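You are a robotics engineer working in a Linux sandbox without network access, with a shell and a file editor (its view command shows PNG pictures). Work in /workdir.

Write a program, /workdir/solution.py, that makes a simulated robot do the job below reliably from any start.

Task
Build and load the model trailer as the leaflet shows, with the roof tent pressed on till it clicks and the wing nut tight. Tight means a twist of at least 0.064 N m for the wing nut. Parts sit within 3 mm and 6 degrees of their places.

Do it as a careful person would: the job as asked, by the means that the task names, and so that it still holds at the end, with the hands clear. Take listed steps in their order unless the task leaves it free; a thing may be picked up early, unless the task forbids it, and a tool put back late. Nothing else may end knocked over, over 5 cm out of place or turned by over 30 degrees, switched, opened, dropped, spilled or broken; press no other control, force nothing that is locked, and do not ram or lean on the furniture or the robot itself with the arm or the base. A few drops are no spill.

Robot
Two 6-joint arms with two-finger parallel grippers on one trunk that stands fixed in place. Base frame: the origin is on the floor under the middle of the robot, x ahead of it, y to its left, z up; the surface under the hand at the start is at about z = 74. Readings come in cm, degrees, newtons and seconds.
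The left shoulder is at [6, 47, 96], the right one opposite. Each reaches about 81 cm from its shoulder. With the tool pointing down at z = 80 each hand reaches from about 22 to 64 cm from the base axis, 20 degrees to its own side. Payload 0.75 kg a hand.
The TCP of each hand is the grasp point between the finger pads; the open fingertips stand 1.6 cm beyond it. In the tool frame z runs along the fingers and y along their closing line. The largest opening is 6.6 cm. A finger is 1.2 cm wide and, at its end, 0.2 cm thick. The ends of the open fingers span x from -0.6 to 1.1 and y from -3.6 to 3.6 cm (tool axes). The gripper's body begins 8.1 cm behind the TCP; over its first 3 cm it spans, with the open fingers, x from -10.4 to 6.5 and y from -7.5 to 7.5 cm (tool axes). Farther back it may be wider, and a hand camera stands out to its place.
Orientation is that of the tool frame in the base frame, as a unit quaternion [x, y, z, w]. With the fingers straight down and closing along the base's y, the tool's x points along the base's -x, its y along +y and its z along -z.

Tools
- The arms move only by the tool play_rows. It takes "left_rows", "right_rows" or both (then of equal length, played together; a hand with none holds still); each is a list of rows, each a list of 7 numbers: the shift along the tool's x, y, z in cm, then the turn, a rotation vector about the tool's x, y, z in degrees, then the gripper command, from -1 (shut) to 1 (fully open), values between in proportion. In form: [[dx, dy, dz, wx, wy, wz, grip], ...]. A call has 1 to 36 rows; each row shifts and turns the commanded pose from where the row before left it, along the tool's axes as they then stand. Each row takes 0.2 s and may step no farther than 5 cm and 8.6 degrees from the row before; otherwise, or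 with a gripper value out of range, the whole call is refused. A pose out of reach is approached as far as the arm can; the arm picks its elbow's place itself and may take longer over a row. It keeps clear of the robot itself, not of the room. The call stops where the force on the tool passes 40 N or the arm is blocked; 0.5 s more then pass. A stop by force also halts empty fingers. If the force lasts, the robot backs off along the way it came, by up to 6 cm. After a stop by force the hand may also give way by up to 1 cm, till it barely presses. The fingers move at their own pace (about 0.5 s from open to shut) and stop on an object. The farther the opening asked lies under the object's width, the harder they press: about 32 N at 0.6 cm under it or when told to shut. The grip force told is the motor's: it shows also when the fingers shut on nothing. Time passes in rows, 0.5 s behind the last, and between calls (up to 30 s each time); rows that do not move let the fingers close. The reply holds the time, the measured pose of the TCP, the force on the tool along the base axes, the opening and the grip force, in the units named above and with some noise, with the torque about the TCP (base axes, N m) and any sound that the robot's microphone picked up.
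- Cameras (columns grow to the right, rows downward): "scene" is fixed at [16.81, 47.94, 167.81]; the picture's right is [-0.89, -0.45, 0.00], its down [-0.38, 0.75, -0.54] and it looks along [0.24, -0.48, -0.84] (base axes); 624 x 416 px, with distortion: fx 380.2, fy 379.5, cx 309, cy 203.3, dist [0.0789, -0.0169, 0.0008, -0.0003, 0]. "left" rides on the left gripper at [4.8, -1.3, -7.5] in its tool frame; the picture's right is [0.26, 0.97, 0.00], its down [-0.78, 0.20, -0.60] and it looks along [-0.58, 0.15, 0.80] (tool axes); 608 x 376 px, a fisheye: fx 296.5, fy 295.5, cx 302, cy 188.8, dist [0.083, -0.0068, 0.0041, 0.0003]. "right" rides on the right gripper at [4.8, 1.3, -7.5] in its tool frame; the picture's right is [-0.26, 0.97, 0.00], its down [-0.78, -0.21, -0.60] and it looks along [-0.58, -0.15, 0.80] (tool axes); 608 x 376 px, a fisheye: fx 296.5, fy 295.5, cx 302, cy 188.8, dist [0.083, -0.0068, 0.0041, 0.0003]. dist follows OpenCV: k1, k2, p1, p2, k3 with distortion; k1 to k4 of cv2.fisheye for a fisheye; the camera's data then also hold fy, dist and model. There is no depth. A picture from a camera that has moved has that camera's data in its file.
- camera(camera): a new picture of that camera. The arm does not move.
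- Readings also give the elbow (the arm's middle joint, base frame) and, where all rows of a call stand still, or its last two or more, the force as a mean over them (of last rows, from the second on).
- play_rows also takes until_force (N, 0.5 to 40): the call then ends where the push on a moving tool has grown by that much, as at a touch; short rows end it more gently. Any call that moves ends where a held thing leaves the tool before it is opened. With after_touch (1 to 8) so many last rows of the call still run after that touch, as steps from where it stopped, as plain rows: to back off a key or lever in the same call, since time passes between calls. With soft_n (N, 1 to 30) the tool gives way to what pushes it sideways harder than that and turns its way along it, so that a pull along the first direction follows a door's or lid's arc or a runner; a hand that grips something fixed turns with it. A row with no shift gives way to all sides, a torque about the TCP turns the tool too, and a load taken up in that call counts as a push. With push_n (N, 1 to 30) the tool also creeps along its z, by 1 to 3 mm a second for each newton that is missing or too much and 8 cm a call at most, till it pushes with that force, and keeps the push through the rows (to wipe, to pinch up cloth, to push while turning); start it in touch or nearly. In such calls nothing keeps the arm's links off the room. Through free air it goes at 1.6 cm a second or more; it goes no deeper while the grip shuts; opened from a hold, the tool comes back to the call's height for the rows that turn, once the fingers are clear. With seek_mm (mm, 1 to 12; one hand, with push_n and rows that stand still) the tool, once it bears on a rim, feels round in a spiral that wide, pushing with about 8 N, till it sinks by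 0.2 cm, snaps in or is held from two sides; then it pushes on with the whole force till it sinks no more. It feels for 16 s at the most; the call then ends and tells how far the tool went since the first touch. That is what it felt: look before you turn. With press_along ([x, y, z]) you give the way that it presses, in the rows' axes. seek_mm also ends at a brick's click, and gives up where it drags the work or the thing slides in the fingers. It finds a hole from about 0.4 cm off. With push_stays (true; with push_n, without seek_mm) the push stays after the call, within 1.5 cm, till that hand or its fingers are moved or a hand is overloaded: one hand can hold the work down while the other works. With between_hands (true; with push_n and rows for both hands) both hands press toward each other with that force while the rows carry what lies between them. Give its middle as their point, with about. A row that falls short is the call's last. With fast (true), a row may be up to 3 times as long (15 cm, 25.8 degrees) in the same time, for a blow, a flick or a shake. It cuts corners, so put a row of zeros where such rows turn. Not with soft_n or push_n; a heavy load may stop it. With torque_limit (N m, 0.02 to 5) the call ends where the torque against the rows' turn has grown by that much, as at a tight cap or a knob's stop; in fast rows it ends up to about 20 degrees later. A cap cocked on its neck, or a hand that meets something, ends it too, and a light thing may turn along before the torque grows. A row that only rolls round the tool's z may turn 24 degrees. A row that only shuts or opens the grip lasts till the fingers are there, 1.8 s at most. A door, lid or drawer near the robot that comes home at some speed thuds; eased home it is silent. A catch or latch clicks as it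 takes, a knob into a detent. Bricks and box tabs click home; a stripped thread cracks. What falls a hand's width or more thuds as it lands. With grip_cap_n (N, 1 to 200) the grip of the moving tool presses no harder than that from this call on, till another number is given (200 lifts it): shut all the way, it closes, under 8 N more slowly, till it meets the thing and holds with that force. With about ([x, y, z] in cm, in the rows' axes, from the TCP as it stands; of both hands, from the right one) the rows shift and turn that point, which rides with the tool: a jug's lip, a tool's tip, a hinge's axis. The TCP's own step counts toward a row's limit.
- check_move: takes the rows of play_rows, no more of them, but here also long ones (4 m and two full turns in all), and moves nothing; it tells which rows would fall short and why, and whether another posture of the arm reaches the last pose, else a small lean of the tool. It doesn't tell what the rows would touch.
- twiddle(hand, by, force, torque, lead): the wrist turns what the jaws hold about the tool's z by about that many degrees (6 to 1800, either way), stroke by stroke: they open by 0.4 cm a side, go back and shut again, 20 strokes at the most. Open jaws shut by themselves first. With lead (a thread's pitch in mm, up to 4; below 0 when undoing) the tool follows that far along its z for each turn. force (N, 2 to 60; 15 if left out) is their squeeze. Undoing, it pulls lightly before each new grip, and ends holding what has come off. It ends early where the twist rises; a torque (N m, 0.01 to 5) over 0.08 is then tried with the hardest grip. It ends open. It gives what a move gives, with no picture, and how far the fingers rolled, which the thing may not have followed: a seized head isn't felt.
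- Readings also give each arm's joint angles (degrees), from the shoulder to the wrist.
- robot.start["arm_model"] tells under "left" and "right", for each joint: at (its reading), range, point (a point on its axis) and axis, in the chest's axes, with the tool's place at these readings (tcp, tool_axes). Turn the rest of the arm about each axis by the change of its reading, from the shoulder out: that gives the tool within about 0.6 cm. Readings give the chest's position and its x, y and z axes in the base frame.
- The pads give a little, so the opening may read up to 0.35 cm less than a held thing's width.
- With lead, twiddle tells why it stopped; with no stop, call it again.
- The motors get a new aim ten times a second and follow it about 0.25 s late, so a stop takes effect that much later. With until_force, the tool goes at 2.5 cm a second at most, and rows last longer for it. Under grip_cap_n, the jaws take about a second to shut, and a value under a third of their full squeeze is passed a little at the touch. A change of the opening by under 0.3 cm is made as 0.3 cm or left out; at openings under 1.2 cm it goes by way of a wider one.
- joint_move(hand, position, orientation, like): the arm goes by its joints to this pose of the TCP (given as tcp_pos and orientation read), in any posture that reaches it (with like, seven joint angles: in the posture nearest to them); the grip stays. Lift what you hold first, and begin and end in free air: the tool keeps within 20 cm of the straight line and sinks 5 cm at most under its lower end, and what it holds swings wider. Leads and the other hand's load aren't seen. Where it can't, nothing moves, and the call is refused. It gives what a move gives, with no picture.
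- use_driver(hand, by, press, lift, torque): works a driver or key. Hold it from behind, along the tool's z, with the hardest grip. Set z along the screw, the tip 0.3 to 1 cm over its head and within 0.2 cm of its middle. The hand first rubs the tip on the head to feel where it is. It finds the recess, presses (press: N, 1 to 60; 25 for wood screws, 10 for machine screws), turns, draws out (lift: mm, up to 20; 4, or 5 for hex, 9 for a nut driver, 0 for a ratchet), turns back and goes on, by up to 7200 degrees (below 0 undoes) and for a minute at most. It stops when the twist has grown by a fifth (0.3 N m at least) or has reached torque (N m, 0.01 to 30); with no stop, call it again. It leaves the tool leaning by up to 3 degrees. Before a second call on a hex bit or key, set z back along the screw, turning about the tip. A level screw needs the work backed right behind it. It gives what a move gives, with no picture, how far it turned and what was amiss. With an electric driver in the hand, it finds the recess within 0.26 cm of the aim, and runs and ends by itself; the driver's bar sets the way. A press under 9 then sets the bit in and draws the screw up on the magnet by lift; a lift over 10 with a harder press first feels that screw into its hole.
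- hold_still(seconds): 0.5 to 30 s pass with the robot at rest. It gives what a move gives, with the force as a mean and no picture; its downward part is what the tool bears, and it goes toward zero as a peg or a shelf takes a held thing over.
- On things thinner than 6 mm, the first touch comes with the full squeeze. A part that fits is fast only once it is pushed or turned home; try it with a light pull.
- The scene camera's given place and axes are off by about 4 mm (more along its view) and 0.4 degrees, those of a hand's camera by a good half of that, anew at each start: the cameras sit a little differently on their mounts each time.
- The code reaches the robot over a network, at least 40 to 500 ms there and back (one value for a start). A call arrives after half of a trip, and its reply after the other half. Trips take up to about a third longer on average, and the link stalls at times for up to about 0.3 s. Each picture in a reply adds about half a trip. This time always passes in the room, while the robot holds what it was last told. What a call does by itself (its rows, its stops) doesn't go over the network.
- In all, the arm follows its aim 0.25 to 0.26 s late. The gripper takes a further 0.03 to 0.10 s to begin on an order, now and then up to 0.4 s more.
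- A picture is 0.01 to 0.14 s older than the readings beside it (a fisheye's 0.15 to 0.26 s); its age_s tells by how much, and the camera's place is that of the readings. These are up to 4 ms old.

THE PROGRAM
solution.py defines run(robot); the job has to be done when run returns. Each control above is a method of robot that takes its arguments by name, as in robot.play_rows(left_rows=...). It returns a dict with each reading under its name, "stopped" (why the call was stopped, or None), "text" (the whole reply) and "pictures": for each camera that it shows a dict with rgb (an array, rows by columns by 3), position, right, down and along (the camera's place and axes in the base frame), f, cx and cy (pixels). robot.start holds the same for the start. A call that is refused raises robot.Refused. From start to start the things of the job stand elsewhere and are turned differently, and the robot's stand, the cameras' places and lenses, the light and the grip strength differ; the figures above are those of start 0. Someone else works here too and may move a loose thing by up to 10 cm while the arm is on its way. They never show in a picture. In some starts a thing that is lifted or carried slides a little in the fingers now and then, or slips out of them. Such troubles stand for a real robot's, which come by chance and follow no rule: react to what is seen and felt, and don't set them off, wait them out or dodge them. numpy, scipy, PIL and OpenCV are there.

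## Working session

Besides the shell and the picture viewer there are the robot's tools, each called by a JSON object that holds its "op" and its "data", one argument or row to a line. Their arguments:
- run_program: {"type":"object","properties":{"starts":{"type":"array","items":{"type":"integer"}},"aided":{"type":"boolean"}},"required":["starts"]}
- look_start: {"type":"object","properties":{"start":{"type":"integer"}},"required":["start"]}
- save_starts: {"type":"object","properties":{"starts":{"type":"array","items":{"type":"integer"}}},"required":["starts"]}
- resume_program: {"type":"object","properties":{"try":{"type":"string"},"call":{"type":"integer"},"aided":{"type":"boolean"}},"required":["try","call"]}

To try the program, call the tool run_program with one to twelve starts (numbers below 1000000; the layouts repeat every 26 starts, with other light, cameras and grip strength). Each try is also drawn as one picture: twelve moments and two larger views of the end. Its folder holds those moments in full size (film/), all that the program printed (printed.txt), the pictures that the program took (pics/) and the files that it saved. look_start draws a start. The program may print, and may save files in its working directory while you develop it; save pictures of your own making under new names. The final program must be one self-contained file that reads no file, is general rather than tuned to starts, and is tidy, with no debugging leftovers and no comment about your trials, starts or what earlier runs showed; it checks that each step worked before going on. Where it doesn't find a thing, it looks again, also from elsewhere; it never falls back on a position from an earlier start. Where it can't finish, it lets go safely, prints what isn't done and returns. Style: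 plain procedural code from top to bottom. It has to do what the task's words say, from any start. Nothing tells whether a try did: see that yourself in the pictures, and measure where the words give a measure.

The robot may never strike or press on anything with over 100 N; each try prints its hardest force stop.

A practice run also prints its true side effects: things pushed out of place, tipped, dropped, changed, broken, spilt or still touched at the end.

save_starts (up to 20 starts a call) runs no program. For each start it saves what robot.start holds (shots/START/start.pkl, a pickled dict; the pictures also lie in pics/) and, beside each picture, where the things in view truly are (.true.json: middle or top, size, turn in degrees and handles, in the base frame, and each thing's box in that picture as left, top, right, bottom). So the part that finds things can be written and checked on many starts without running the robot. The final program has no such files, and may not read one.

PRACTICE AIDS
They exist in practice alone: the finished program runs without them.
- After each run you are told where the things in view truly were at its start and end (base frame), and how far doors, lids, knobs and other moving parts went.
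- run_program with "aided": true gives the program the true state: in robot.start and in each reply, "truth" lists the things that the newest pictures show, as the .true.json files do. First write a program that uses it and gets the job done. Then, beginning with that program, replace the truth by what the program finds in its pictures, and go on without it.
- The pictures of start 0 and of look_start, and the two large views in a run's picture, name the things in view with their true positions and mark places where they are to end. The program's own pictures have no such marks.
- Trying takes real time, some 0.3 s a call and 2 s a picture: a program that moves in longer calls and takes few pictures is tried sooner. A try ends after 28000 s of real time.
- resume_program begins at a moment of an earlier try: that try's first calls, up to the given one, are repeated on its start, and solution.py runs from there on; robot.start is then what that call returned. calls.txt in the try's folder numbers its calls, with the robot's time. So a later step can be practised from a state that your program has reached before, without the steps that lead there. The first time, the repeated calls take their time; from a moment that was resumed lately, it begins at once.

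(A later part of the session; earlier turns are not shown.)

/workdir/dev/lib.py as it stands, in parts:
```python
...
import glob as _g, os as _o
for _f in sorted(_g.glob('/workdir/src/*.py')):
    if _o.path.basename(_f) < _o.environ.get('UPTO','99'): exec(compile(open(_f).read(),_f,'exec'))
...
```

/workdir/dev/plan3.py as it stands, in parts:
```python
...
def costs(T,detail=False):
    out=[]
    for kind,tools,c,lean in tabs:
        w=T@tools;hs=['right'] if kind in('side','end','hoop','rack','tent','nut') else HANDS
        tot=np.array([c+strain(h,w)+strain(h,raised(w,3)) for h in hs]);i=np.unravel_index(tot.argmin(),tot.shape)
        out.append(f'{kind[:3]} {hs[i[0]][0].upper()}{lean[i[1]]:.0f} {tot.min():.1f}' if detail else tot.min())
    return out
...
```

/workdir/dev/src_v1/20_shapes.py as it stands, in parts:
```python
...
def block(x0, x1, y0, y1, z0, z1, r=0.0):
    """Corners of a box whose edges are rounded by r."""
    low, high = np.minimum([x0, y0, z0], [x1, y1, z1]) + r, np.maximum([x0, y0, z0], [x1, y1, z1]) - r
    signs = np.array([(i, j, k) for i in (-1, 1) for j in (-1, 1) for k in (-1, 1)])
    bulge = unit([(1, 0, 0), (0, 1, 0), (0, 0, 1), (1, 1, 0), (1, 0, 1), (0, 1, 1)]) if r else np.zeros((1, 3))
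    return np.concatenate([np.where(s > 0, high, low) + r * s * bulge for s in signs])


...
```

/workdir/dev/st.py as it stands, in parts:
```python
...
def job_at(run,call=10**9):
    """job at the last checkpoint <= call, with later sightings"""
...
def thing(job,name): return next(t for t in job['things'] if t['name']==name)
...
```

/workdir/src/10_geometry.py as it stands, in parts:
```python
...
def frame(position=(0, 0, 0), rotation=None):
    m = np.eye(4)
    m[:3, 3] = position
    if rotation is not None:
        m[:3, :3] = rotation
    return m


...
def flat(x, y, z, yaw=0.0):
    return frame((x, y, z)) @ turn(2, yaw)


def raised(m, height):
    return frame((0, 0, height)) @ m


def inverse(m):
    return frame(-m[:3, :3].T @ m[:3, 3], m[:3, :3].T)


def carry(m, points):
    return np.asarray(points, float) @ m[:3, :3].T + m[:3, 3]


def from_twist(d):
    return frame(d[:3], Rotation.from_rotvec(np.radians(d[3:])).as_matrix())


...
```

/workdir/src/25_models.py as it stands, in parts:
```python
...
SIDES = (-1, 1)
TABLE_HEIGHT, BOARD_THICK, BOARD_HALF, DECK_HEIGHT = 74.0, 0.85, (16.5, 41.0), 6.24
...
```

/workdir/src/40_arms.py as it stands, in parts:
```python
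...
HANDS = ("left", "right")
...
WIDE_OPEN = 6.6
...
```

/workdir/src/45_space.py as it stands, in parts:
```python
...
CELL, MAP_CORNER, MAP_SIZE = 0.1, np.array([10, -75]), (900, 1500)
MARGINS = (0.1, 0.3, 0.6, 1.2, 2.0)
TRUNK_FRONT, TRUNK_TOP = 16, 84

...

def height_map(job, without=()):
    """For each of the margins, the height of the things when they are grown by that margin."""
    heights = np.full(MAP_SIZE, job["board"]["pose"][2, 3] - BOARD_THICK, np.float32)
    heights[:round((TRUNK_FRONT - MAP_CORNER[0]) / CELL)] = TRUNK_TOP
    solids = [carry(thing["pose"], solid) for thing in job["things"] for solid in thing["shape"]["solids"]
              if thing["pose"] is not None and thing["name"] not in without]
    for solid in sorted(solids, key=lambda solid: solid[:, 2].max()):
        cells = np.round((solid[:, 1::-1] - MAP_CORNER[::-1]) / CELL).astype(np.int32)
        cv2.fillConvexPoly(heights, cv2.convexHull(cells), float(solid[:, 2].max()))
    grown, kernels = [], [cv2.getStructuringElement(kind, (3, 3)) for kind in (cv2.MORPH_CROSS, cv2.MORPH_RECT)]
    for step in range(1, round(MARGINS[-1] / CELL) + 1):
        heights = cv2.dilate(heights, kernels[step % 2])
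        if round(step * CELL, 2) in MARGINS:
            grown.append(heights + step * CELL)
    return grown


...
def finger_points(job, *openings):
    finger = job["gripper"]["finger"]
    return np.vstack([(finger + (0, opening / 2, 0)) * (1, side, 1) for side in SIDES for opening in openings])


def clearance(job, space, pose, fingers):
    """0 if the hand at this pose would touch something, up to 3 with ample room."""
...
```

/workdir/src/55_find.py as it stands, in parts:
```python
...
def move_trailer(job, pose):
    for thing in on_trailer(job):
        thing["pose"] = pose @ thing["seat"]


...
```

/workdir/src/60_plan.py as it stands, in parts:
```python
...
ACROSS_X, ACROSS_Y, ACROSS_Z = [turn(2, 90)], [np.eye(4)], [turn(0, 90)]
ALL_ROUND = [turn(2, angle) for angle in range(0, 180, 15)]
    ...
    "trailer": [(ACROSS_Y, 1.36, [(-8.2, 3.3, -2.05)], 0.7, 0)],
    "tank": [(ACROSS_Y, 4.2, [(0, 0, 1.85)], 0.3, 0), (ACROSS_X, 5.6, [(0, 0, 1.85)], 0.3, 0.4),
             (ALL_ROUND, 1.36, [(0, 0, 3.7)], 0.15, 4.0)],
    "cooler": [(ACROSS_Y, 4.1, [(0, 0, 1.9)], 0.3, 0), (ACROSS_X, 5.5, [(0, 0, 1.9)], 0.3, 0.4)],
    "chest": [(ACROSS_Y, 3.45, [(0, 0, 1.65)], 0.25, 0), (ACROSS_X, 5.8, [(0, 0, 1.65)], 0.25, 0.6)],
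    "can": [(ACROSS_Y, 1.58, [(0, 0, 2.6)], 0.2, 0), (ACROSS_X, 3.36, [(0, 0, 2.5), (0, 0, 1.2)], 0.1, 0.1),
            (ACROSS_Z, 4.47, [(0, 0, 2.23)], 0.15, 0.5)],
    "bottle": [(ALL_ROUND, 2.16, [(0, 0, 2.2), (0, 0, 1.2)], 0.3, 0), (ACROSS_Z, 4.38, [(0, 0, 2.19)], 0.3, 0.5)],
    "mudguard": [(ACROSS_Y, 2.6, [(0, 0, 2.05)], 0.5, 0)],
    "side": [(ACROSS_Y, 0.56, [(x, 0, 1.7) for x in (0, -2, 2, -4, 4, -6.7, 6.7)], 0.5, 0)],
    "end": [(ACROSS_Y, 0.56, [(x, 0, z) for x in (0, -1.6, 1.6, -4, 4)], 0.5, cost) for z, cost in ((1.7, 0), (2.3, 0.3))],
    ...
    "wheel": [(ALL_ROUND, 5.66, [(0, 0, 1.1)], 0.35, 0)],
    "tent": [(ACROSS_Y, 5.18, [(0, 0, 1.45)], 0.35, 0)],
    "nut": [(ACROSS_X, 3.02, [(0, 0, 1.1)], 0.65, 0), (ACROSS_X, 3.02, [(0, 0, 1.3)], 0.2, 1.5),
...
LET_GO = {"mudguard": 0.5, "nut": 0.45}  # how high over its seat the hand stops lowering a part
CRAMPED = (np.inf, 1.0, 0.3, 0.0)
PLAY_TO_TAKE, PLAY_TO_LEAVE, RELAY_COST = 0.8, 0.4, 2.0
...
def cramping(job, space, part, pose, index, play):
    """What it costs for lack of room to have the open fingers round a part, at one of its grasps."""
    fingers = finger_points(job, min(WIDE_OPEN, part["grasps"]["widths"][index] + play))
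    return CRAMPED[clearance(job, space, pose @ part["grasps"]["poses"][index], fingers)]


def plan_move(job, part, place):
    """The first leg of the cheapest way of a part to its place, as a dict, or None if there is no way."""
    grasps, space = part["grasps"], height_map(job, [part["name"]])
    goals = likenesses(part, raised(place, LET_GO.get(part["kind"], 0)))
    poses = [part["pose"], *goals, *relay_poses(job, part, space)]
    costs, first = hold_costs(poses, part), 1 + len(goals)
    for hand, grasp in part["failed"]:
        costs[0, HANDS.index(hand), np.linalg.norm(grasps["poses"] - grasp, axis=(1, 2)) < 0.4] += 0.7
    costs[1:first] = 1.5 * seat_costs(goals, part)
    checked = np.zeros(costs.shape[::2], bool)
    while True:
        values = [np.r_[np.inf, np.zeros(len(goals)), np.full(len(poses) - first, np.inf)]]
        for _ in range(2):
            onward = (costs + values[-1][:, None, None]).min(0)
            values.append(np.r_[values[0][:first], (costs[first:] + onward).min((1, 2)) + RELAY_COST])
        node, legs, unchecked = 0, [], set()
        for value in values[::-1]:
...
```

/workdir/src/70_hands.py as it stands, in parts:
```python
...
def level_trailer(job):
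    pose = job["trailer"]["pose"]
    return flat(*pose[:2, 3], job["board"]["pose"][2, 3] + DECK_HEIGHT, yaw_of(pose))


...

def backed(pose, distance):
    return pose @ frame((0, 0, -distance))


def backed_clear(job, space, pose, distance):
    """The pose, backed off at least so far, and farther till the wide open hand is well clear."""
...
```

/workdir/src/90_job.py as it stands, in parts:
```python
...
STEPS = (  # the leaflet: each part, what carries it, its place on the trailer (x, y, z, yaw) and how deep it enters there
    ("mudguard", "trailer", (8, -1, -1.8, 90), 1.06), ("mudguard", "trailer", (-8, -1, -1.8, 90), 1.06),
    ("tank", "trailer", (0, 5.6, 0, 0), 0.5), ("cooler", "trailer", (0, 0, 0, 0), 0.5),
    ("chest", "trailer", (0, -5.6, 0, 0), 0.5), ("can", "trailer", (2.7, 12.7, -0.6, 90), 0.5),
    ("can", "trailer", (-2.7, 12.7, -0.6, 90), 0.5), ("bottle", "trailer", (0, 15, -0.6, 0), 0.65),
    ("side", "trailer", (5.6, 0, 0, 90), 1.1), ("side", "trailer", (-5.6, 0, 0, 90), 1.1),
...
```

```bash
cd /workdir; cp -r src dev/src_v2; python3 - <<'E'
import re
def sub(f,a,b,n=1):
    p='/workdir/src/'+f;t=open(p).read();assert t.count(a)>=1,(f,a);open(p,'w').write(t.replace(a,b) if n==0 else t.replace(a,b,n))
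sub('45_space.py','TRUNK_FRONT, TRUNK_TOP = 16, 84','TRUNK = [block(10, 17.5, -75, 75, 70, 85)] + [block(10, 19.3, s * 39, s * 57, 70, 88) for s in SIDES]')
sub('45_space.py','''def height_map(job, without=()):
    """For each of the margins, the height of the things when they are grown by that margin."""
    heights = np.full(MAP_SIZE, job["board"]["pose"][2, 3] - BOARD_THICK, np.float32)
    heights[:round((TRUNK_FRONT - MAP_CORNER[0]) / CELL)] = TRUNK_TOP
    solids = [carry(thing["pose"], solid) for thing in job["things"] for solid in thing["shape"]["solids"]
              if thing["pose"] is not None and thing["name"] not in without]
    for solid in sorted(solids, key=lambda solid: solid[:, 2].max()):
''','''def height_map(job, without=(), bottoms=(0, np.inf)):
    """For each of the margins, the height of the things when they are grown by that margin.
    Only solids count whose bottoms lie between the given heights."""
    heights = np.full(MAP_SIZE, job["board"]["pose"][2, 3] - BOARD_THICK, np.float32)
    solids = [carry(thing["pose"], solid) for thing in job["things"] for solid in thing["shape"]["solids"]
              if thing["pose"] is not None and thing["name"] not in without]
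    solids = [solid for solid in TRUNK + solids if bottoms[0] < solid[:, 2].min() < bottoms[1]]
    for solid in sorted(solids, key=lambda solid: solid[:, 2].max()):
''')
sub('60_plan.py','''    "tank": [(ACROSS_Y, 4.2, [(0, 0, 1.85)], 0.3, 0), (ACROSS_X, 5.6, [(0, 0, 1.85)], 0.3, 0.4),
             (ALL_ROUND, 1.36, [(0, 0, 3.7)], 0.15, 4.0)],
    "cooler": [(ACROSS_Y, 4.1, [(0, 0, 1.9)], 0.3, 0), (ACROSS_X, 5.5, [(0, 0, 1.9)], 0.3, 0.4)],
    "chest": [(ACROSS_Y, 3.45, [(0, 0, 1.65)], 0.25, 0), (ACROSS_X, 5.8, [(0, 0, 1.65)], 0.25, 0.6)],
''','''    "tank": [(ACROSS_Y, 4.2, [(0, 0, 1.85)], 0.3, 0), (ACROSS_X, 5.6, [(0, 0, 1.85)], 0.3, 0.4),
             (ACROSS_Y, 4.2, [(s * 1.7, 0, 2.3) for s in SIDES], 0.3, 1.5),
             (ACROSS_X, 5.6, [(0, s * 1.0, 2.3) for s in SIDES], 0.3, 1.9), (ALL_ROUND, 1.36, [(0, 0, 3.7)], 0.15, 4.0)],
    "cooler": [(ACROSS_Y, 4.1, [(0, 0, 1.9)], 0.3, 0), (ACROSS_X, 5.5, [(0, 0, 1.9)], 0.3, 0.4),
               (ACROSS_Y, 4.1, [(s * 1.7, 0, 2.3) for s in SIDES], 0.3, 1.5),
               (ACROSS_X, 5.5, [(0, s * 1.0, 2.3) for s in SIDES], 0.3, 1.9)],
    "chest": [(ACROSS_Y, 3.45, [(0, 0, 1.65)], 0.25, 0), (ACROSS_X, 5.8, [(0, 0, 1.65)], 0.25, 0.6),
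              (ACROSS_Y, 3.5, [(s * 1.8, 0, 1.9) for s in SIDES], 0.25, 1.5)],
''')
sub('60_plan.py','''    "mudguard": [(ACROSS_Y, 2.6, [(0, 0, 2.05)], 0.5, 0)],''','''    "mudguard": [(ACROSS_Y, 2.6, [(0, 0, 2.05)], 0.5, 0), (ACROSS_Y, 2.6, [(s * 1.8, 0, 2.05) for s in SIDES], 0.5, 1.2)],''')
sub('60_plan.py','''    "tent": [(ACROSS_Y, 5.18, [(0, 0, 1.45)], 0.35, 0)],''','''    "tent": [(ACROSS_Y, 5.18, [(0, 0, 1.45)], 0.35, 0), (ACROSS_Y, 5.18, [(s * 2.9, 0, 1.45) for s in SIDES], 0.35, 1.5)],''')
sub('60_plan.py','''    fingers = finger_points(job, min(WIDE_OPEN, part["grasps"]["widths"][index] + play))
    return CRAMPED[clearance(job, space, pose @ part["grasps"]["poses"][index], fingers)]
''','''    width, pose = part["grasps"]["widths"][index], pose @ part["grasps"]["poses"][index]
    fingers = finger_points(job, min(WIDE_OPEN, width + play))
    if not all(clearance(job, space, raised(backed(pose, distance), 0.3), fingers[::4]) for distance in (3, 6)):
        return np.inf
    level = clearance(job, space, pose, fingers)
    if level == 0 and clearance(job, space, raised(pose, 0.25), finger_points(job, width + play / 2)) == 0:
        return np.inf
    return CRAMPED[level]
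''')
sub('60_plan.py','CRAMPED = (np.inf, 1.0, 0.3, 0.0)','CRAMPED = (7.0, 1.0, 0.3, 0.0)')
sub('60_plan.py','''        costs[0, HANDS.index(hand), np.linalg.norm(grasps["poses"] - grasp, axis=(1, 2)) < 0.4] += 0.7
''','''        unlike = np.linalg.norm((grasps["poses"] - grasp) * (1, 1, 1, 0.3), axis=(1, 2))
        costs[0, HANDS.index(hand)] += np.exp(-(unlike / 0.6) ** 2)
''')
sub('70_hands.py','''def backed(pose, distance):
    return pose @ frame((0, 0, -distance))


''','')
sub('10_geometry.py','''def inverse(m):''','''def backed(m, distance):
    return m @ frame((0, 0, -distance))


def inverse(m):''')
E
cat > dev/d2.py <<'E'
from st import *
def lean_of(m): return np.degrees(np.arccos(-m[2,2]))
for run,name,step,call in (('020_start32','mudguard 1',0,999),('020_start42','mudguard 1',0,999),('020_start46','mudguard 2',1,999),('020_start49','cooler 1',3,999),('020_start43','mudguard 2',1,124),('020_start40','chest 1',4,999)):
    job=job_at(run,call);part=thing(job,name)
    if '40' in run: part['pose']=from_twist(np.array([40.45,-8.24,74.75,5.38,-0.39,-178.25]))
    for lev in (0,1):
        if lev: move_trailer(job,level_trailer(job))
        t=time.process_time();m=plan_move(job,part,level_trailer(job)@flat(*STEPS[step][2]))
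        print(run,lev,m and (m['hand'],m['last'],round(m['cost'],2),m['width'],m['grasp'][:3,3],lean_of(part['pose']@m['grasp']).round(),m['goal'][:3,3]),round(time.process_time()-t,1))
E
cd dev; python3 d2.py
```

```text
020_start32 0 ('left', np.False_, np.float64(10.92), np.float64(2.6), array([-0.4 ,  0.  ,  3.21]), np.float64(0.0), array([36.63,  4.68, 73.69])) 0.5
020_start32 1 ('left', np.False_, np.float64(4.73), np.float64(2.6), array([-0.4 ,  0.  ,  3.21]), np.float64(0.0), array([36.63,  4.68, 73.69])) 0.3
020_start42 0 ('left', np.False_, np.float64(6.44), np.float64(2.6), array([-0.4 ,  0.  ,  3.21]), np.float64(2.0), array([31.85,  4.5 , 73.96])) 0.5
020_start42 1 ('left', np.False_, np.float64(4.32), np.float64(2.6), array([-0.4 ,  0.  ,  3.21]), np.float64(2.0), array([31.85,  4.5 , 73.96])) 0.3
020_start46 0 ('left', np.True_, np.float64(8.55), np.float64(2.6), array([0.99, 0.  , 2.77]), np.float64(30.0), array([ 41.21, -10.68,  79.66])) 0.7
020_start46 1 ('left', np.True_, np.float64(2.55), np.float64(2.6), array([0.99, 0.  , 2.77]), np.float64(30.0), array([ 41.21, -10.68,  79.66])) 0.3
020_start49 0 ('left', np.False_, np.float64(7.48), np.float64(4.1), array([ 2.48, -0.  ,  3.48]), np.float64(38.0), array([31.98, -4.04, 73.9 ])) 0.4
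020_start49 1 ('left', np.False_, np.float64(7.48), np.float64(4.1), array([ 2.48, -0.  ,  3.48]), np.float64(38.0), array([31.98, -4.04, 73.9 ])) 0.4
020_start43 0 None 0.1
020_start43 1 None 0.1
020_start40 0 None 0.2
020_start40 1 None 0.2
```

```bash
cd /workdir; ls; wc -l src/*; cat build.py; cat src/10_geometry.py src/20_shapes.py
```

```text
build.py
dev
lay.py
pics
runs
shots
solution.py
src
start0
v
   127 src/10_geometry.py
    94 src/20_shapes.py
   169 src/25_models.py
   177 src/30_vision.py
   153 src/40_arms.py
   116 src/45_space.py
   123 src/50_sight.py
   331 src/55_find.py
   160 src/60_plan.py
   333 src/70_hands.py
   194 src/80_steps.py
    75 src/90_job.py
  2052 total
"""build.py [final] [extra files...]: joins src/ into solution.py"""
import glob, re, sys
final = 'final' in sys.argv
text = ''.join(open(f).read().rstrip() + '\n\n\n' for f in sorted(glob.glob('/workdir/src/*.py')))
if final:
    text = ''.join(l for l in text.splitlines(True) if not re.match(r'\s*(trace|checkpoint|shown)\(', l)).rstrip() + '\n'
else:
    text += ''.join(open(f).read() + '\n\n' for f in sys.argv[1:]) + open('/workdir/dev/tail.py').read()
compile(text, 'solution.py', 'exec')
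open('/workdir/solution.py', 'w').write(text)
print(len(text.splitlines()), 'lines')
from itertools import chain

import cv2
import numpy as np
from scipy.optimize import least_squares
from scipy.spatial import ConvexHull
from scipy.spatial.transform import Rotation

# ---------------------------------------------------------------------------------------------
# Frames and cameras. Lengths are in cm, angles in degrees, frames are 4 x 4 matrices.
# ---------------------------------------------------------------------------------------------


def frame(position=(0, 0, 0), rotation=None):
    m = np.eye(4)
    m[:3, 3] = position
    if rotation is not None:
        m[:3, :3] = rotation
    return m


def turn(axis, angle):
    """The frame turned about the x (0), y (1) or z (2) axis."""
    c, s = np.cos(np.radians(angle)), np.sin(np.radians(angle))
    i, j = (axis + 1) % 3, (axis + 2) % 3
    m = np.eye(4)
    m[i, i], m[i, j], m[j, i], m[j, j] = c, -s, s, c
    return m


def flat(x, y, z, yaw=0.0):
    return frame((x, y, z)) @ turn(2, yaw)


def raised(m, height):
    return frame((0, 0, height)) @ m


def backed(m, distance):
    return m @ frame((0, 0, -distance))


def inverse(m):
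    return frame(-m[:3, :3].T @ m[:3, 3], m[:3, :3].T)


def carry(m, points):
    return np.asarray(points, float) @ m[:3, :3].T + m[:3, 3]


def from_twist(d):
    return frame(d[:3], Rotation.from_rotvec(np.radians(d[3:])).as_matrix())


def to_twist(m):
    return np.r_[m[:3, 3], np.degrees(Rotation.from_matrix(m[:3, :3]).as_rotvec())]


def gap(a, b):
    """Distance and angle between two frames."""
    d = to_twist(inverse(a) @ b)
    return np.linalg.norm(d[:3]), np.linalg.norm(d[3:])


def blend(a, b, share):
    return a @ from_twist(share * to_twist(inverse(a) @ b))


def yaw_of(m):
    return np.degrees(np.arctan2(m[1, 0] - m[0, 1], m[0, 0] + m[1, 1]))


def tilt_of(m):
    return np.degrees(np.arccos(np.clip(m[2, 2], -1, 1)))


def unit(v):
    v = np.asarray(v, float)
    return v / (np.linalg.norm(v, axis=-1, keepdims=True) + 1e-12)


def skew(v):
    return np.cross(np.eye(3), v)


def adjoint(m):
    """Turns a small twist given in the frame m into the same motion in m's parent frame."""
    r = m[:3, :3]
    return np.block([[r, np.radians(skew(m[:3, 3]) @ r)], [np.zeros((3, 3)), r]])


def spread(*sigmas):
    return np.diag(np.square(np.array(sigmas, float)))


def to_pixels(lens, p):
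    """Pixels of points given in the camera's frame."""
    k = lens["dist"]
    if lens["model"] == "fisheye":
        r = np.hypot(p[..., 0], p[..., 1]) + 1e-9
        t = np.arctan2(r, p[..., 2])
        s = t * (1 + t**2 * (k[0] + t**2 * (k[1] + t**2 * (k[2] + t**2 * k[3])))) / r
        x, y = p[..., 0] * s, p[..., 1] * s
    else:
        depth = np.maximum(p[..., 2], 1e-3)
        a, b = np.clip(p[..., 0] / depth, -1.3, 1.3), np.clip(p[..., 1] / depth, -1.3, 1.3)
        r2 = a * a + b * b
        s = 1 + r2 * (k[0] + r2 * (k[1] + r2 * k[4]))
        x = a * s + 2 * k[2] * a * b + k[3] * (r2 + 2 * a * a)
        y = b * s + 2 * k[3] * a * b + k[2] * (r2 + 2 * b * b)
    return np.stack([lens["f"] * x + lens["cx"], lens["fy"] * y + lens["cy"]], -1)


def to_rays(lens, pixels):
    """Unit directions, in the camera's frame, of pixels."""
    pixels = np.asarray(pixels, float)
    x, y = (pixels[..., 0] - lens["cx"]) / lens["f"], (pixels[..., 1] - lens["cy"]) / lens["fy"]
    fisheye = lens["model"] == "fisheye"
    k = lens["dist"][:4] if fisheye else (*lens["dist"][:2], lens["dist"][4], 0)
    d = np.hypot(x, y) + 1e-9
    t = d
    for _ in range(12):
        t = d / (1 + t**2 * (k[0] + t**2 * (k[1] + t**2 * (k[2] + t**2 * k[3]))))
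    t = t if fisheye else np.arctan(t)
    return np.stack([x / d * np.sin(t), y / d * np.sin(t), np.cos(t)], -1)


# ---------------------------------------------------------------------------------------------
# Shapes: each is a set of convex solids and painted outlines, with points along its edges.
# ---------------------------------------------------------------------------------------------


def block(x0, x1, y0, y1, z0, z1, r=0.0):
    """Corners of a box whose edges are rounded by r."""
    low, high = np.minimum([x0, y0, z0], [x1, y1, z1]) + r, np.maximum([x0, y0, z0], [x1, y1, z1]) - r
    signs = np.array([(i, j, k) for i in (-1, 1) for j in (-1, 1) for k in (-1, 1)])
    bulge = unit([(1, 0, 0), (0, 1, 0), (0, 0, 1), (1, 1, 0), (1, 0, 1), (0, 1, 1)]) if r else np.zeros((1, 3))
    return np.concatenate([np.where(s > 0, high, low) + r * s * bulge for s in signs])


def slab(half_x, half_y, z0, z1, r=0.0):
    return block(-half_x, half_x, -half_y, half_y, z0, z1, r)


def ring(x, y, z, radius, n=16):
    a = np.arange(n) * 2 * np.pi / n
    return np.c_[x + radius * np.cos(a), y + radius * np.sin(a), np.full(n, z)]


def lathe(x, y, profile, n=16):
    """A solid of revolution from (radius, height) pairs."""
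    return np.concatenate([ring(x, y, z, radius, n) for radius, z in profile])


def peg(x, y, z, length, radius=0.25):
    return lathe(x, y, [(radius, z), (radius, z + 0.65 * length), (0.3 * radius, z + length)], 10)


def strut(a, b, width, z0, z1):
    side = unit([a[1] - b[1], b[0] - a[0]]) * width / 2
    return np.array([(*(np.array(p) + s * side), z) for p in (a, b) for s in (-1, 1) for z in (z0, z1)])


def circle_mark(x, y, z, radius, n=12):
    points = ring(x, y, z, radius / np.cos(np.pi / n) ** 0.67, n)
    return np.vstack([points, points[:1]]), (0, 0, 1)


def strap_marks(x, width, half_y, z0, z1):
    """Both borders of a strap that runs up one side of a body, over its top and down again."""
    marks = []
    for at in (x - width / 2, x + width / 2):
        marks.append((np.array([(at, -half_y, z1), (at, half_y, z1)]), (0, 0, 1)))
        marks += [(np.array([(at, s * half_y, z0), (at, s * half_y, z1)]), (0, s, 0)) for s in (-1, 1)]
    return marks


def make_shape(solids, marks=(), screens=(), spacing=0.3):
    """Screens are solids that hide what lies behind them but whose own edges aren't followed."""
    planes, edges, base = [], [], 0
    for index, points in enumerate([*solids, *screens]):
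        hull = ConvexHull(points)
        planes.append(np.unique(hull.equations.round(5), axis=0))
        if index >= len(solids):
            continue
        for i, (corners, others) in enumerate(zip(hull.simplices, hull.neighbors)):
            for k, j in enumerate(others):
                n1, n2 = hull.equations[i, :3], hull.equations[j, :3]
                if j > i and n1 @ n2 < 0.9998:
                    edges.append((*(base + np.delete(corners, k)), *n1, *n2, n1 @ n2 < 0.62))
        base += len(points)
    for points, normal in marks:
        edges += [(base + i, base + i + 1, *normal, *normal, True) for i in range(len(points) - 1)]
        base += len(points)
    corners = np.concatenate([*solids, *(points for points, _ in marks)])
    edges = np.array(edges, float)
    ends = edges[:, :2].astype(int)
    lengths = np.linalg.norm(corners[ends[:, 1]] - corners[ends[:, 0]], axis=1)
    counts = np.maximum(1, np.round(lengths / spacing)).astype(int)
    which = np.repeat(np.arange(len(edges)), counts)
    share = np.concatenate([(np.arange(n) + 0.5) / n for n in counts])[:, None]
    a, b = corners[ends[which, 0]], corners[ends[which, 1]]
    bodies = [*solids, *screens]
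    middles = np.array([(points.min(0) + points.max(0)) / 2 for points in bodies])
    radii = np.array([np.linalg.norm(points - middle, axis=1).max() for points, middle in zip(bodies, middles)])
    return {"points": a + share * (b - a), "steps": (b - a) / counts[which, None], "sharp": edges[which, 8] > 0,
            "normals": edges[which, 2:8].reshape(-1, 2, 3), "planes": planes, "solids": bodies,
            "middles": middles, "radii": radii}


def joined(members):
    """One shape out of several, each given with its pose."""
    whole = {"planes": [planes @ inverse(pose) for shape, pose in members for planes in shape["planes"]],
             "solids": [carry(pose, solid) for shape, pose in members for solid in shape["solids"]]}
    for key in ("points", "middles"):
        whole[key] = np.concatenate([carry(pose, shape[key]) for shape, pose in members])
    for key in ("steps", "normals"):
        whole[key] = np.concatenate([shape[key] @ pose[:3, :3].T for shape, pose in members])
    for key in ("sharp", "radii"):
        whole[key] = np.concatenate([shape[key] for shape, _ in members])
    return whole
```

```bash
cd /workdir; cat src/25_models.py src/30_vision.py
```

```text
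# ---------------------------------------------------------------------------------------------
# The kit and the gripper. A part's origin is the middle of the face that it stands on.
# Each model gives its solids, its painted outlines and its screens.
# ---------------------------------------------------------------------------------------------
SIDES = (-1, 1)
TABLE_HEIGHT, BOARD_THICK, BOARD_HALF, DECK_HEIGHT = 74.0, 0.85, (16.5, 41.0), 6.24


def pocket(x, y, z, half_x, half_y, high):
    """Four low ribs, chamfered on the inside, round the place of a part."""
    play, outer = 0.11, 0.4
    section = ((play, 0), (outer, 0), (outer, high), (0.23, high), (play, high - 0.2))
    ribs = [[(t * 0.7 * half_x, s * (half_y + d), h) for d, h in section for t in SIDES] for s in SIDES]
    ribs += [[(s * (half_x + d), t * 0.7 * half_y, h) for d, h in section for t in SIDES] for s in SIDES]
    return [np.array(rib) + (x, y, z) for rib in ribs]


def trailer_model():
    """The origin is the middle of the deck's top; y points to the hitch."""
    high, tray, bracket, tray_x, hitch_x, bracket_y = 0.5, -0.6, -1.8, 4.4, 0.68, 0.68
    solids = [slab(6.2, 10.0, -1.2, 0), block(-tray_x, tray_x, 10, 16.6, -1.2, tray),
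              block(-hitch_x, hitch_x, 20.1, 22.25, -1.6, -0.3, 0.14)]
    solids += pocket(0, 5.6, 0, 2.8, 2.1, high) + pocket(0, 0, 0, 2.7, 2.0, high)
    solids += pocket(0, -5.6, 0, 2.9, 1.7, high)
    cup_y, cup_z = 15.0, 0.05
    marks = [circle_mark(0, cup_y, cup_z, 1.17), circle_mark(0, cup_y, cup_z, 1.45)]
    screens = [lathe(0, 18.6, [(0.35, -6.2), (0.35, 0.9)], 6), lathe(0, 21.7, [(0.4, -0.5), (0.4, 0.7)], 6)]
    screens += [slab(0.75, 0.75, -6.2, -5.9) + (x, y, 0) for x, y in ((0, 18.6), (-4.4, -8.5), (4.4, -8.5))]
    for s in SIDES:
        solids += pocket(s * 2.7, 12.7, tray, 0.8, 1.7, 0.48)
        solids.append(strut((s * 3.4, 16.6), (s * 0.65, 20.2), 0.7, -1.4, -1.0))
        for y in (3.3, -5.3):
            solids += [block(s * 6, s * 9.4, y - bracket_y, y + bracket_y, -2.3, bracket), peg(s * 8.0, y, bracket, 1.06, 0.22)]
        marks += [circle_mark(s * x, t * y, 0, 0.33) for t in SIDES for x, y in ((5.6, 9.4), (3.0, 9.4), (5.6, 5.5))]
        screens.append(lathe(0, 0, [(2.85, -1.1), (2.85, 1.1)], 12)[:, ::-1] + (s * 7.9, -1, -3.4))
    return solids, marks, screens


def board_model():
    """The board with its holders, and the leaflet behind it. The origin is the middle of the board's top."""
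    solids, wide = [slab(*BOARD_HALF, -BOARD_THICK, 0)], 0.8
    for x, y, half in ((-12.5, -10.05, 6.37), (-12.5, 10.97, 6.37), (-13.0, -27.55, 3.88), (-8.0, -27.55, 3.88),
                       (-3.0, -25.53, 6.49), (1.8, -25.53, 6.49)):
        solids.append(block(x - wide, x + wide, y - half, y + half, 0, 1.25))
    solids += [block(6.0, 15.0, y - 0.5, y + 0.5, 0, 1.0) for y in (-34.55, -23.53)]
    leaflet = [block(21.5 + 0.3 * z, 42, -31, 17, z, z + 4) for z in range(-1, 30, 4)]
    return solids, [], leaflet


def tank_model():
    half_y, top, cap = 2.1, 3.45, 0.68
    solids = [slab(2.8, half_y, 0, top, 0.44), lathe(0, 0, [(cap, top), (cap, 3.87)])]
    return solids, [mark for s in SIDES for mark in strap_marks(s * 1.6, 0.35, half_y + 0.03, 0.3, top + 0.02)], []


def cooler_model():
    grip, latch = 0.85, 0.3
    solids = [slab(2.7, 2.0, 0, 2.85, 0.25), slab(2.75, 2.05, 2.78, 3.42, 0.16)]
    solids += [block(s * 2.6, s * 2.76, -grip, grip, 2.0, 2.3) for s in SIDES]
    solids += [block(-latch, latch, s * 1.9, s * 2.1, 2.4, 3.1) for s in SIDES]
    return solids, [], []


def chest_model():
    solids = [slab(2.9, 1.7, 0, 2.78, 0.22), slab(1.2, 0.2, 2.75, 3.05)]
    solids += [block(t * 1.31, t * 1.89, s * 1.6, s * 1.76, 1.5, 2.4) for s in SIDES for t in SIDES]
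    return solids, [], []


def can_model():
    return [slab(1.68, 0.79, 0, 3.9, 0.22), slab(1.07, 0.18, 4.15, 4.47)], [], []


def bottle_model():
    radius, collar, top = 1.08, 0.7, 4.38
    body = lathe(0, 0, [(0.92, 0), (radius, 0.15), (radius, 2.95), (0.97, 3.3), (0.6, 3.65)], 24)
    return [body, lathe(0, 0, [(collar, 3.65), (collar, top)])], [circle_mark(0, 0, top, 0.48)], []


def mudguard_model():
    half_y, thick, foot, crown, top = 1.3, 0.23, 3.8, 2.5, 2.17
    solids, marks = [slab(crown, half_y, top - thick, top)], []
    for s in SIDES:
        solids.append(block(s * foot, s * 5.12, -half_y, half_y, 0, thick))
        slope = ((foot, thick), (foot, 0), (foot - thick, 0), (crown, top), (crown - thick, top - thick))
        solids.append(np.array([(s * x, t * half_y, z) for x, z in slope for t in SIDES]))
        marks.append(circle_mark(s * 4.3, 0, thick, 0.27))
    return solids, marks, []


def panel_model(half_x, peg_x):
    half_y, top = 0.28, 2.72
    solids = [slab(half_x, half_y, 0, top)] + [peg(s * peg_x, 0, 0, -1.1, 0.27) for s in SIDES]
    return solids, [mark for s in SIDES for mark in strap_marks(s * peg_x, 0.56, half_y + 0.01, 0, top + 0.02)], []


def side_model():
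    return panel_model(8.77, 5.5)


def end_model():
    return panel_model(4.97, 3.0)


def hoop_model():
    leg, half, under, top = 5.6, 0.43, 6.5, 7.33
    solids = [slab(leg + half, half, under, top)]
    for s in SIDES:
        solids += [block(s * (leg - half), s * (leg + half), -half, half, 0, under),
                   peg(s * leg, 0, 0, -1.1, 0.27), peg(s * 3.4, 0, top, 1.0, 0.25)]
    return solids, [], []


def rack_model():
    """The stud stands at -y, the tent's pocket at +y."""
    top, plate, inner, end, bar, stud = 0.3, 3.1, 4.85, 10.1, 8.7, 0.23
    solids = [slab(plate, bar, 0, top), lathe(0, -5.22, [(stud, top), (stud, 3.45)], 10)]
    solids += pocket(0, 3.7, top, 2.58, 4.42, 0.5)
    marks = []
    for s in SIDES:
        solids += [block(-inner, inner, s * bar, s * end, 0, top), block(s * inner, s * 5.3, -end, end, 0, 1.35)]
        solids += [block(s * plate, s * inner, t * 4.25, t * 4.8, 0, top) for t in SIDES]
        marks += [circle_mark(s * 3.4, t * 9.4, top, 0.31) for t in SIDES]
    return solids, marks, []


def tent_model():
    half_y, top, base = 2.59, 2.38, 0.55
    solids = [slab(4.35, 2.55, 0, base), slab(4.35, half_y, base, top, 0.48)]
    return solids, [mark for s in SIDES for mark in strap_marks(s * 2.4, 0.22, half_y + 0.02, 0.6, top + 0.02)], []


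def wheel_model():
    radius, side, top, shoulder = 2.83, 2.55, 2.22, 0.32
    tyre = lathe(0, 0, [(side, 0), (radius, shoulder), (radius, top - shoulder), (side, top)], 32)
    marks = [circle_mark(0, 0, top, 1.46, 24), circle_mark(0, 0, top, 0.28)]
    return [tyre], marks + [(points * (1, 1, 0), (0, 0, -1)) for points, _ in marks], []


def nut_model():
    radius, top, tip, half, ear = 0.63, 1.0, 1.51, 0.17, 1.66
    wing = ((0.6, 0.15), (tip, 0.7), (tip, ear), (1.02, ear), (0.6, top))
    solids = [lathe(0, 0, [(radius, 0), (radius, top)])]
    solids += [np.array([(s * x, t * half, z) for x, z in wing for t in SIDES]) for s in SIDES]
    return solids, [circle_mark(0, 0, top, 0.25)], []


def finger_model(side):
    """The lines of a finger that the hand's camera sees; in the tool's frame, the gripper shut."""
    def pad(x, z):
        return x, side * (0.17 - 0.099 * z), z

    face = np.array([pad(1.86, -3.3), pad(0.92, 1.66), pad(-0.09, 1.67), pad(-2.28, -4.39)])
    slot = np.array([pad(1.12, -4.43), pad(0.27, -0.12), pad(-1.57, -5.2)])
    screws = [np.array([pad(x, z) for x, z, _ in circle_mark(at, -6.17, 0, 0.1, 8)[0]]) for at in (1.26, 0.06)]
    back = np.array([(0.9, side * 0.26, 1.58), (1.51, side * 1.54, -1.44)])
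    return [], [(line, (0, -side, 0)) for line in (face, slot, *screws)] + [(back, (1, 0, 0))], []


def finger_solids(side):
    def pad(x, z, depth=0.0):
        return x, side * (0.17 - 0.1 * z + depth), z

    wedge = [pad(0.92, 1.66), pad(-0.09, 1.66), pad(2.1, -4.4), pad(-2.55, -5.1),
             pad(0.9, 1.6, 0.2), pad(-0.09, 1.6, 0.2), pad(1.95, -3.4, 1.9), pad(-2.2, -4.6, 2.0)]
    bulge = [(x, side * y, z) for x, z, _ in ring(1.75, -4.9, 0, 1.1, 10) for y in (0.6, 2.75)]
    return [np.array(wedge), np.array(bulge), block(-2.3, 2.0, side * 0.7, side * 2.8, -7.2, -4.6)]


# ---------------------------------------------------------------------------------------------
# Fitting a shape to the edges in a picture.
# ---------------------------------------------------------------------------------------------


def make_view(picture, camera):
    """A picture with its gradients; camera is where it was taken from."""
    tone = np.sqrt((picture["rgb"].astype(np.float32) + 4) / 259)
    tone = cv2.GaussianBlur(tone, (0, 0), 0.6)
    gx, gy = cv2.Scharr(tone, -1, 1, 0) / 32, cv2.Scharr(tone, -1, 0, 1) / 32
    noise = float(np.percentile(np.sqrt((gx * gx + gy * gy).sum(2)), 30))
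    return {"lens": picture, "camera": camera, "gx": gx, "gy": gy, "floor": max(0.005, 2.2 * noise), "hand": []}


def in_picture(view, pixels, border=3):
    rows, columns = view["gx"].shape[:2]
    return ((pixels > border) & (pixels < np.array([columns, rows]) - 1 - border)).all(-1)


def hidden(points, eye, blockers):
    """Which points can't be seen from eye. Blockers are (shape, pose, margin)."""
    out, ranges = np.zeros(len(points), bool), np.linalg.norm(points - eye, axis=1)[:, None]
    rays = (points - eye) / ranges
    for shape, pose, margin in blockers:
        middles = carry(pose, shape["middles"]) - eye
        along, radii = rays @ middles.T, shape["radii"] + abs(margin)
        grazed = ((middles**2).sum(1) - along**2 < radii**2) & (along < ranges + radii) & (along > -radii)
        start = (eye - pose[:3, 3]) @ pose[:3, :3]
        for k in np.flatnonzero(grazed.any(0)):
            near, planes = np.flatnonzero(grazed[:, k] & ~out), shape["planes"][k]
            rate = planes[:, :3] @ ((points[near] - eye) @ pose[:3, :3]).T
            rate[np.abs(rate) < 1e-9] = 1e-9
            t = (margin - planes[:, 3] - planes[:, :3] @ start)[:, None] / rate
            out[near] = np.where(rate < 0, t, 0).max(0, initial=0) < np.where(rate > 0, t, 1).min(0, initial=1)
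    return out


def visible_edges(view, shape, pose, others=(), border=3):
    """Indices of the shape's edge points that show in the view."""
    eye = carry(inverse(pose), view["camera"][:3, 3])
    facing = np.einsum("nij,nj->ni", shape["normals"], unit(eye - shape["points"]))
    shown = np.where(shape["sharp"], facing.max(1) > 0.05, facing[:, 0] * facing[:, 1] < 0)
    local = carry(inverse(view["camera"]) @ pose, shape["points"])
    index = np.flatnonzero(shown & (local[:, 2] > 0.5) & in_picture(view, to_pixels(view["lens"], local), border))
    blockers = [(shape, pose, -0.02), *view["hand"], *others]
    return index[~hidden(carry(pose, shape["points"][index]), view["camera"][:3, 3], blockers)]


def project_edges(view, shape, pose, index):
    """Pixels, edge normals and weights of edge points, and how the pixels move with the pose."""
    seen = inverse(view["camera"]) @ pose
    points = shape["points"][index]
    local = carry(seen, points)
    pixels = to_pixels(view["lens"], local)
    slide = np.stack([to_pixels(view["lens"], local + 1e-3 * seen[:3, k]) - pixels for k in range(3)], -1) / 1e-3
    along = np.einsum("nij,nj->ni", slide, shape["steps"][index])
    weights = np.minimum(1, np.linalg.norm(along, axis=1) / 4)
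    motion = np.concatenate([slide, np.radians(np.cross(points[:, None], slide))], 2)
    return pixels, unit(along[:, ::-1] * [-1, 1]), weights, motion


def edge_peaks(view, pixels, normals, reach):
    """Offsets along each normal at which the picture has a like-running edge, and their clearness."""
    offsets = np.arange(-reach, reach + 0.1, 0.5)
    tangents = normals[:, ::-1] * [1, -1]
    gx = gy = 0
    for side in (-1.2, 0, 1.2):
        at = (pixels + side * tangents)[:, None] + offsets[:, None] * normals[:, None]
        at = at.astype(np.float32)
        gx = gx + cv2.remap(view["gx"], at, None, cv2.INTER_CUBIC) / 3
        gy = gy + cv2.remap(view["gy"], at, None, cv2.INTER_CUBIC) / 3
    nx, ny = normals[:, 0, None, None], normals[:, 1, None, None]
    across, along = np.linalg.norm(gx * nx + gy * ny, axis=2), np.linalg.norm(gx * ny - gy * nx, axis=2)
    before, here, after = across[:, :-2], across[:, 1:-1], across[:, 2:]
    clear = np.clip((here - 0.6 * view["floor"]) / (2 * view["floor"]), 0, 1)
    clear *= (here >= before) & (here > after) & (along[:, 1:-1] < 0.5 * here)
    shift = 0.25 * (before - after) / np.minimum(before - 2 * here + after, -1e-9)
    return offsets[1:-1] + np.clip(shift, -0.25, 0.25), clear


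def pull_to_peaks(places, clear, at, width):
    """For each edge point, the nearby peak that it is drawn to and how surely it belongs there."""
    pull = clear * np.exp(-0.5 * ((places - at[:, None]) / width) ** 2)
    total = pull.sum(1)
    return (pull * places).sum(1) / (total + 1e-9), total / (total + 0.15)


def best_guess(score, count, rounds):
    """Searches the unit normal space for the highest score(samples, round)."""
    random = np.random.default_rng(0)
    samples = random.normal(size=(count, 6)) * np.linspace(0, 1.3, count)[:, None] ** 0.5
    for step in range(rounds):
        order = np.argsort(-score(samples, step))
        elite = samples[order[:count // 25]]
        fresh = elite[np.arange(count - len(elite)) % len(elite)]
        fresh = fresh + random.multivariate_normal(np.zeros(6), 0.2 * np.cov(elite.T) + 1e-5 * np.eye(6), len(fresh))
        samples = np.vstack([elite, fresh])
    return samples[0]


def edge_maps(view):
    """For each of eight edge directions, every pixel's distance from such an edge in eighths of a pixel."""
    if "maps" not in view:
        pick = (view["gx"] ** 2 + view["gy"] ** 2).argmax(2)[..., None]
        gx, gy = (np.take_along_axis(view[key], pick, 2)[..., 0] for key in ("gx", "gy"))
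        scale = 100 / view["floor"]
        edges = cv2.Canny((gx * scale).astype(np.int16), (gy * scale).astype(np.int16), 70, 130, L2gradient=True) > 0
        angle = np.arctan2(gy, gx)
        masks = [~(edges & (np.abs(np.cos(angle - k * np.pi / 8)) > 0.95)) for k in range(8)]
        view["maps"] = np.array([cv2.convertScaleAbs(cv2.distanceTransform(mask.astype(np.uint8), cv2.DIST_L2, 3), alpha=8)
                                 for mask in masks])
    return view["maps"]


def nearness(view, pixels, normals, motion, moves, width):
    """For each move of a shape, how near each of its edge points then comes to a like-running edge."""
    maps, moves, motion = edge_maps(view), moves.astype(np.float32), motion.astype(np.float32)
    x, y = ((moves @ motion[:, k].T + (pixels[:, k] + 0.5).astype(np.float32)).astype(np.int32) for k in (0, 1))
    channel = np.round(np.arctan2(normals[:, 1], normals[:, 0]) * 8 / np.pi).astype(np.int32) % 8
    distance = maps.take((y + channel * maps.shape[1]) * maps.shape[2] + x, mode="clip") / np.float32(8 * width)
    return 1 / (1 + distance * distance)


def search_pose(view, shape, pose, doubt, others=()):
    """The pose within doubt (a covariance in the shape's frame) that best meets the picture's edges."""
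    index = visible_edges(view, shape, pose, others)
    if len(index) < 10:
        return pose
    index = index[np.random.default_rng(0).permutation(len(index))[:260]]
    pixels, normals, weights, motion = project_edges(view, shape, pose, index)
    root = np.linalg.cholesky(doubt + 1e-10 * np.eye(6))
    motion = motion @ root
    widths = np.geomspace(np.clip(np.sqrt((motion**2).sum(2).mean()) / 3, 1.5, 5), 1.0, 7)

    def score(samples, step):
        near = nearness(view, pixels, normals, motion, samples, widths[step])
        return near @ weights / weights.sum() - 0.004 * (samples**2).sum(1)

    return pose @ from_twist(root @ best_guess(score, 1250, len(widths)))


def refine_pose(view, shape, pose, guess, doubt, others=()):
    """Settles the pose on the nearest edges. Gives it with the share and number of edge points that
    found an edge, and the information (inverse covariance) that the picture holds about it."""
    prior = np.linalg.inv(doubt + 1e-10 * np.eye(6))
    fit = {"pose": pose, "match": 0.0, "count": 0.0, "info": np.zeros((6, 6)), "slope": np.zeros(6)}
    for widths in ((2.0, 1.6, 1.3, 1.0), (1.0, 0.8, 0.7, 0.7, 0.7)):
        index = visible_edges(view, shape, pose, others)
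        if len(index) < 6:
            break
        pixels, normals, weights, motion = project_edges(view, shape, pose, index)
        rows = np.einsum("ni,nij->nj", normals, motion)
        places, clear = edge_peaks(view, pixels, normals, 6)
        strayed, move = to_twist(inverse(guess) @ pose), np.zeros(6)
        for width in widths:
            target, sure = pull_to_peaks(places, clear, rows @ move, width)
            weighted = rows.T * (weights * sure / (1.6 * width) ** 2)
            move = np.linalg.solve(weighted @ rows + prior, weighted @ target - prior @ strayed)
        pose = pose @ from_twist(move)
        hit = ((np.abs(places - (rows @ move)[:, None]) < 1.0) * np.minimum(1, 3 * clear)).max(1)
        fit = {"pose": pose, "match": hit @ weights / weights.sum(), "count": hit @ weights,
               "info": weighted @ rows, "slope": weighted @ (target - rows @ move)}
    return fit


def fit_pose(view, shape, guess, doubt, others=()):
    """The best of a fit from the guess itself and one from a search around it."""
    fits = [refine_pose(view, shape, pose, guess, doubt, others)
            for pose in (guess, search_pose(view, shape, guess, doubt, others))]
    prior = np.linalg.inv(doubt + 1e-10 * np.eye(6))
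    for fit in fits:
        strayed = to_twist(inverse(guess) @ fit["pose"])
        fit["strayed"] = float(np.sqrt(strayed @ prior @ strayed))
        fit["doubt"] = np.linalg.inv(fit["info"] + prior)
    return max(fits, key=lambda fit: fit["match"] - 0.003 * fit["strayed"] ** 2)
```

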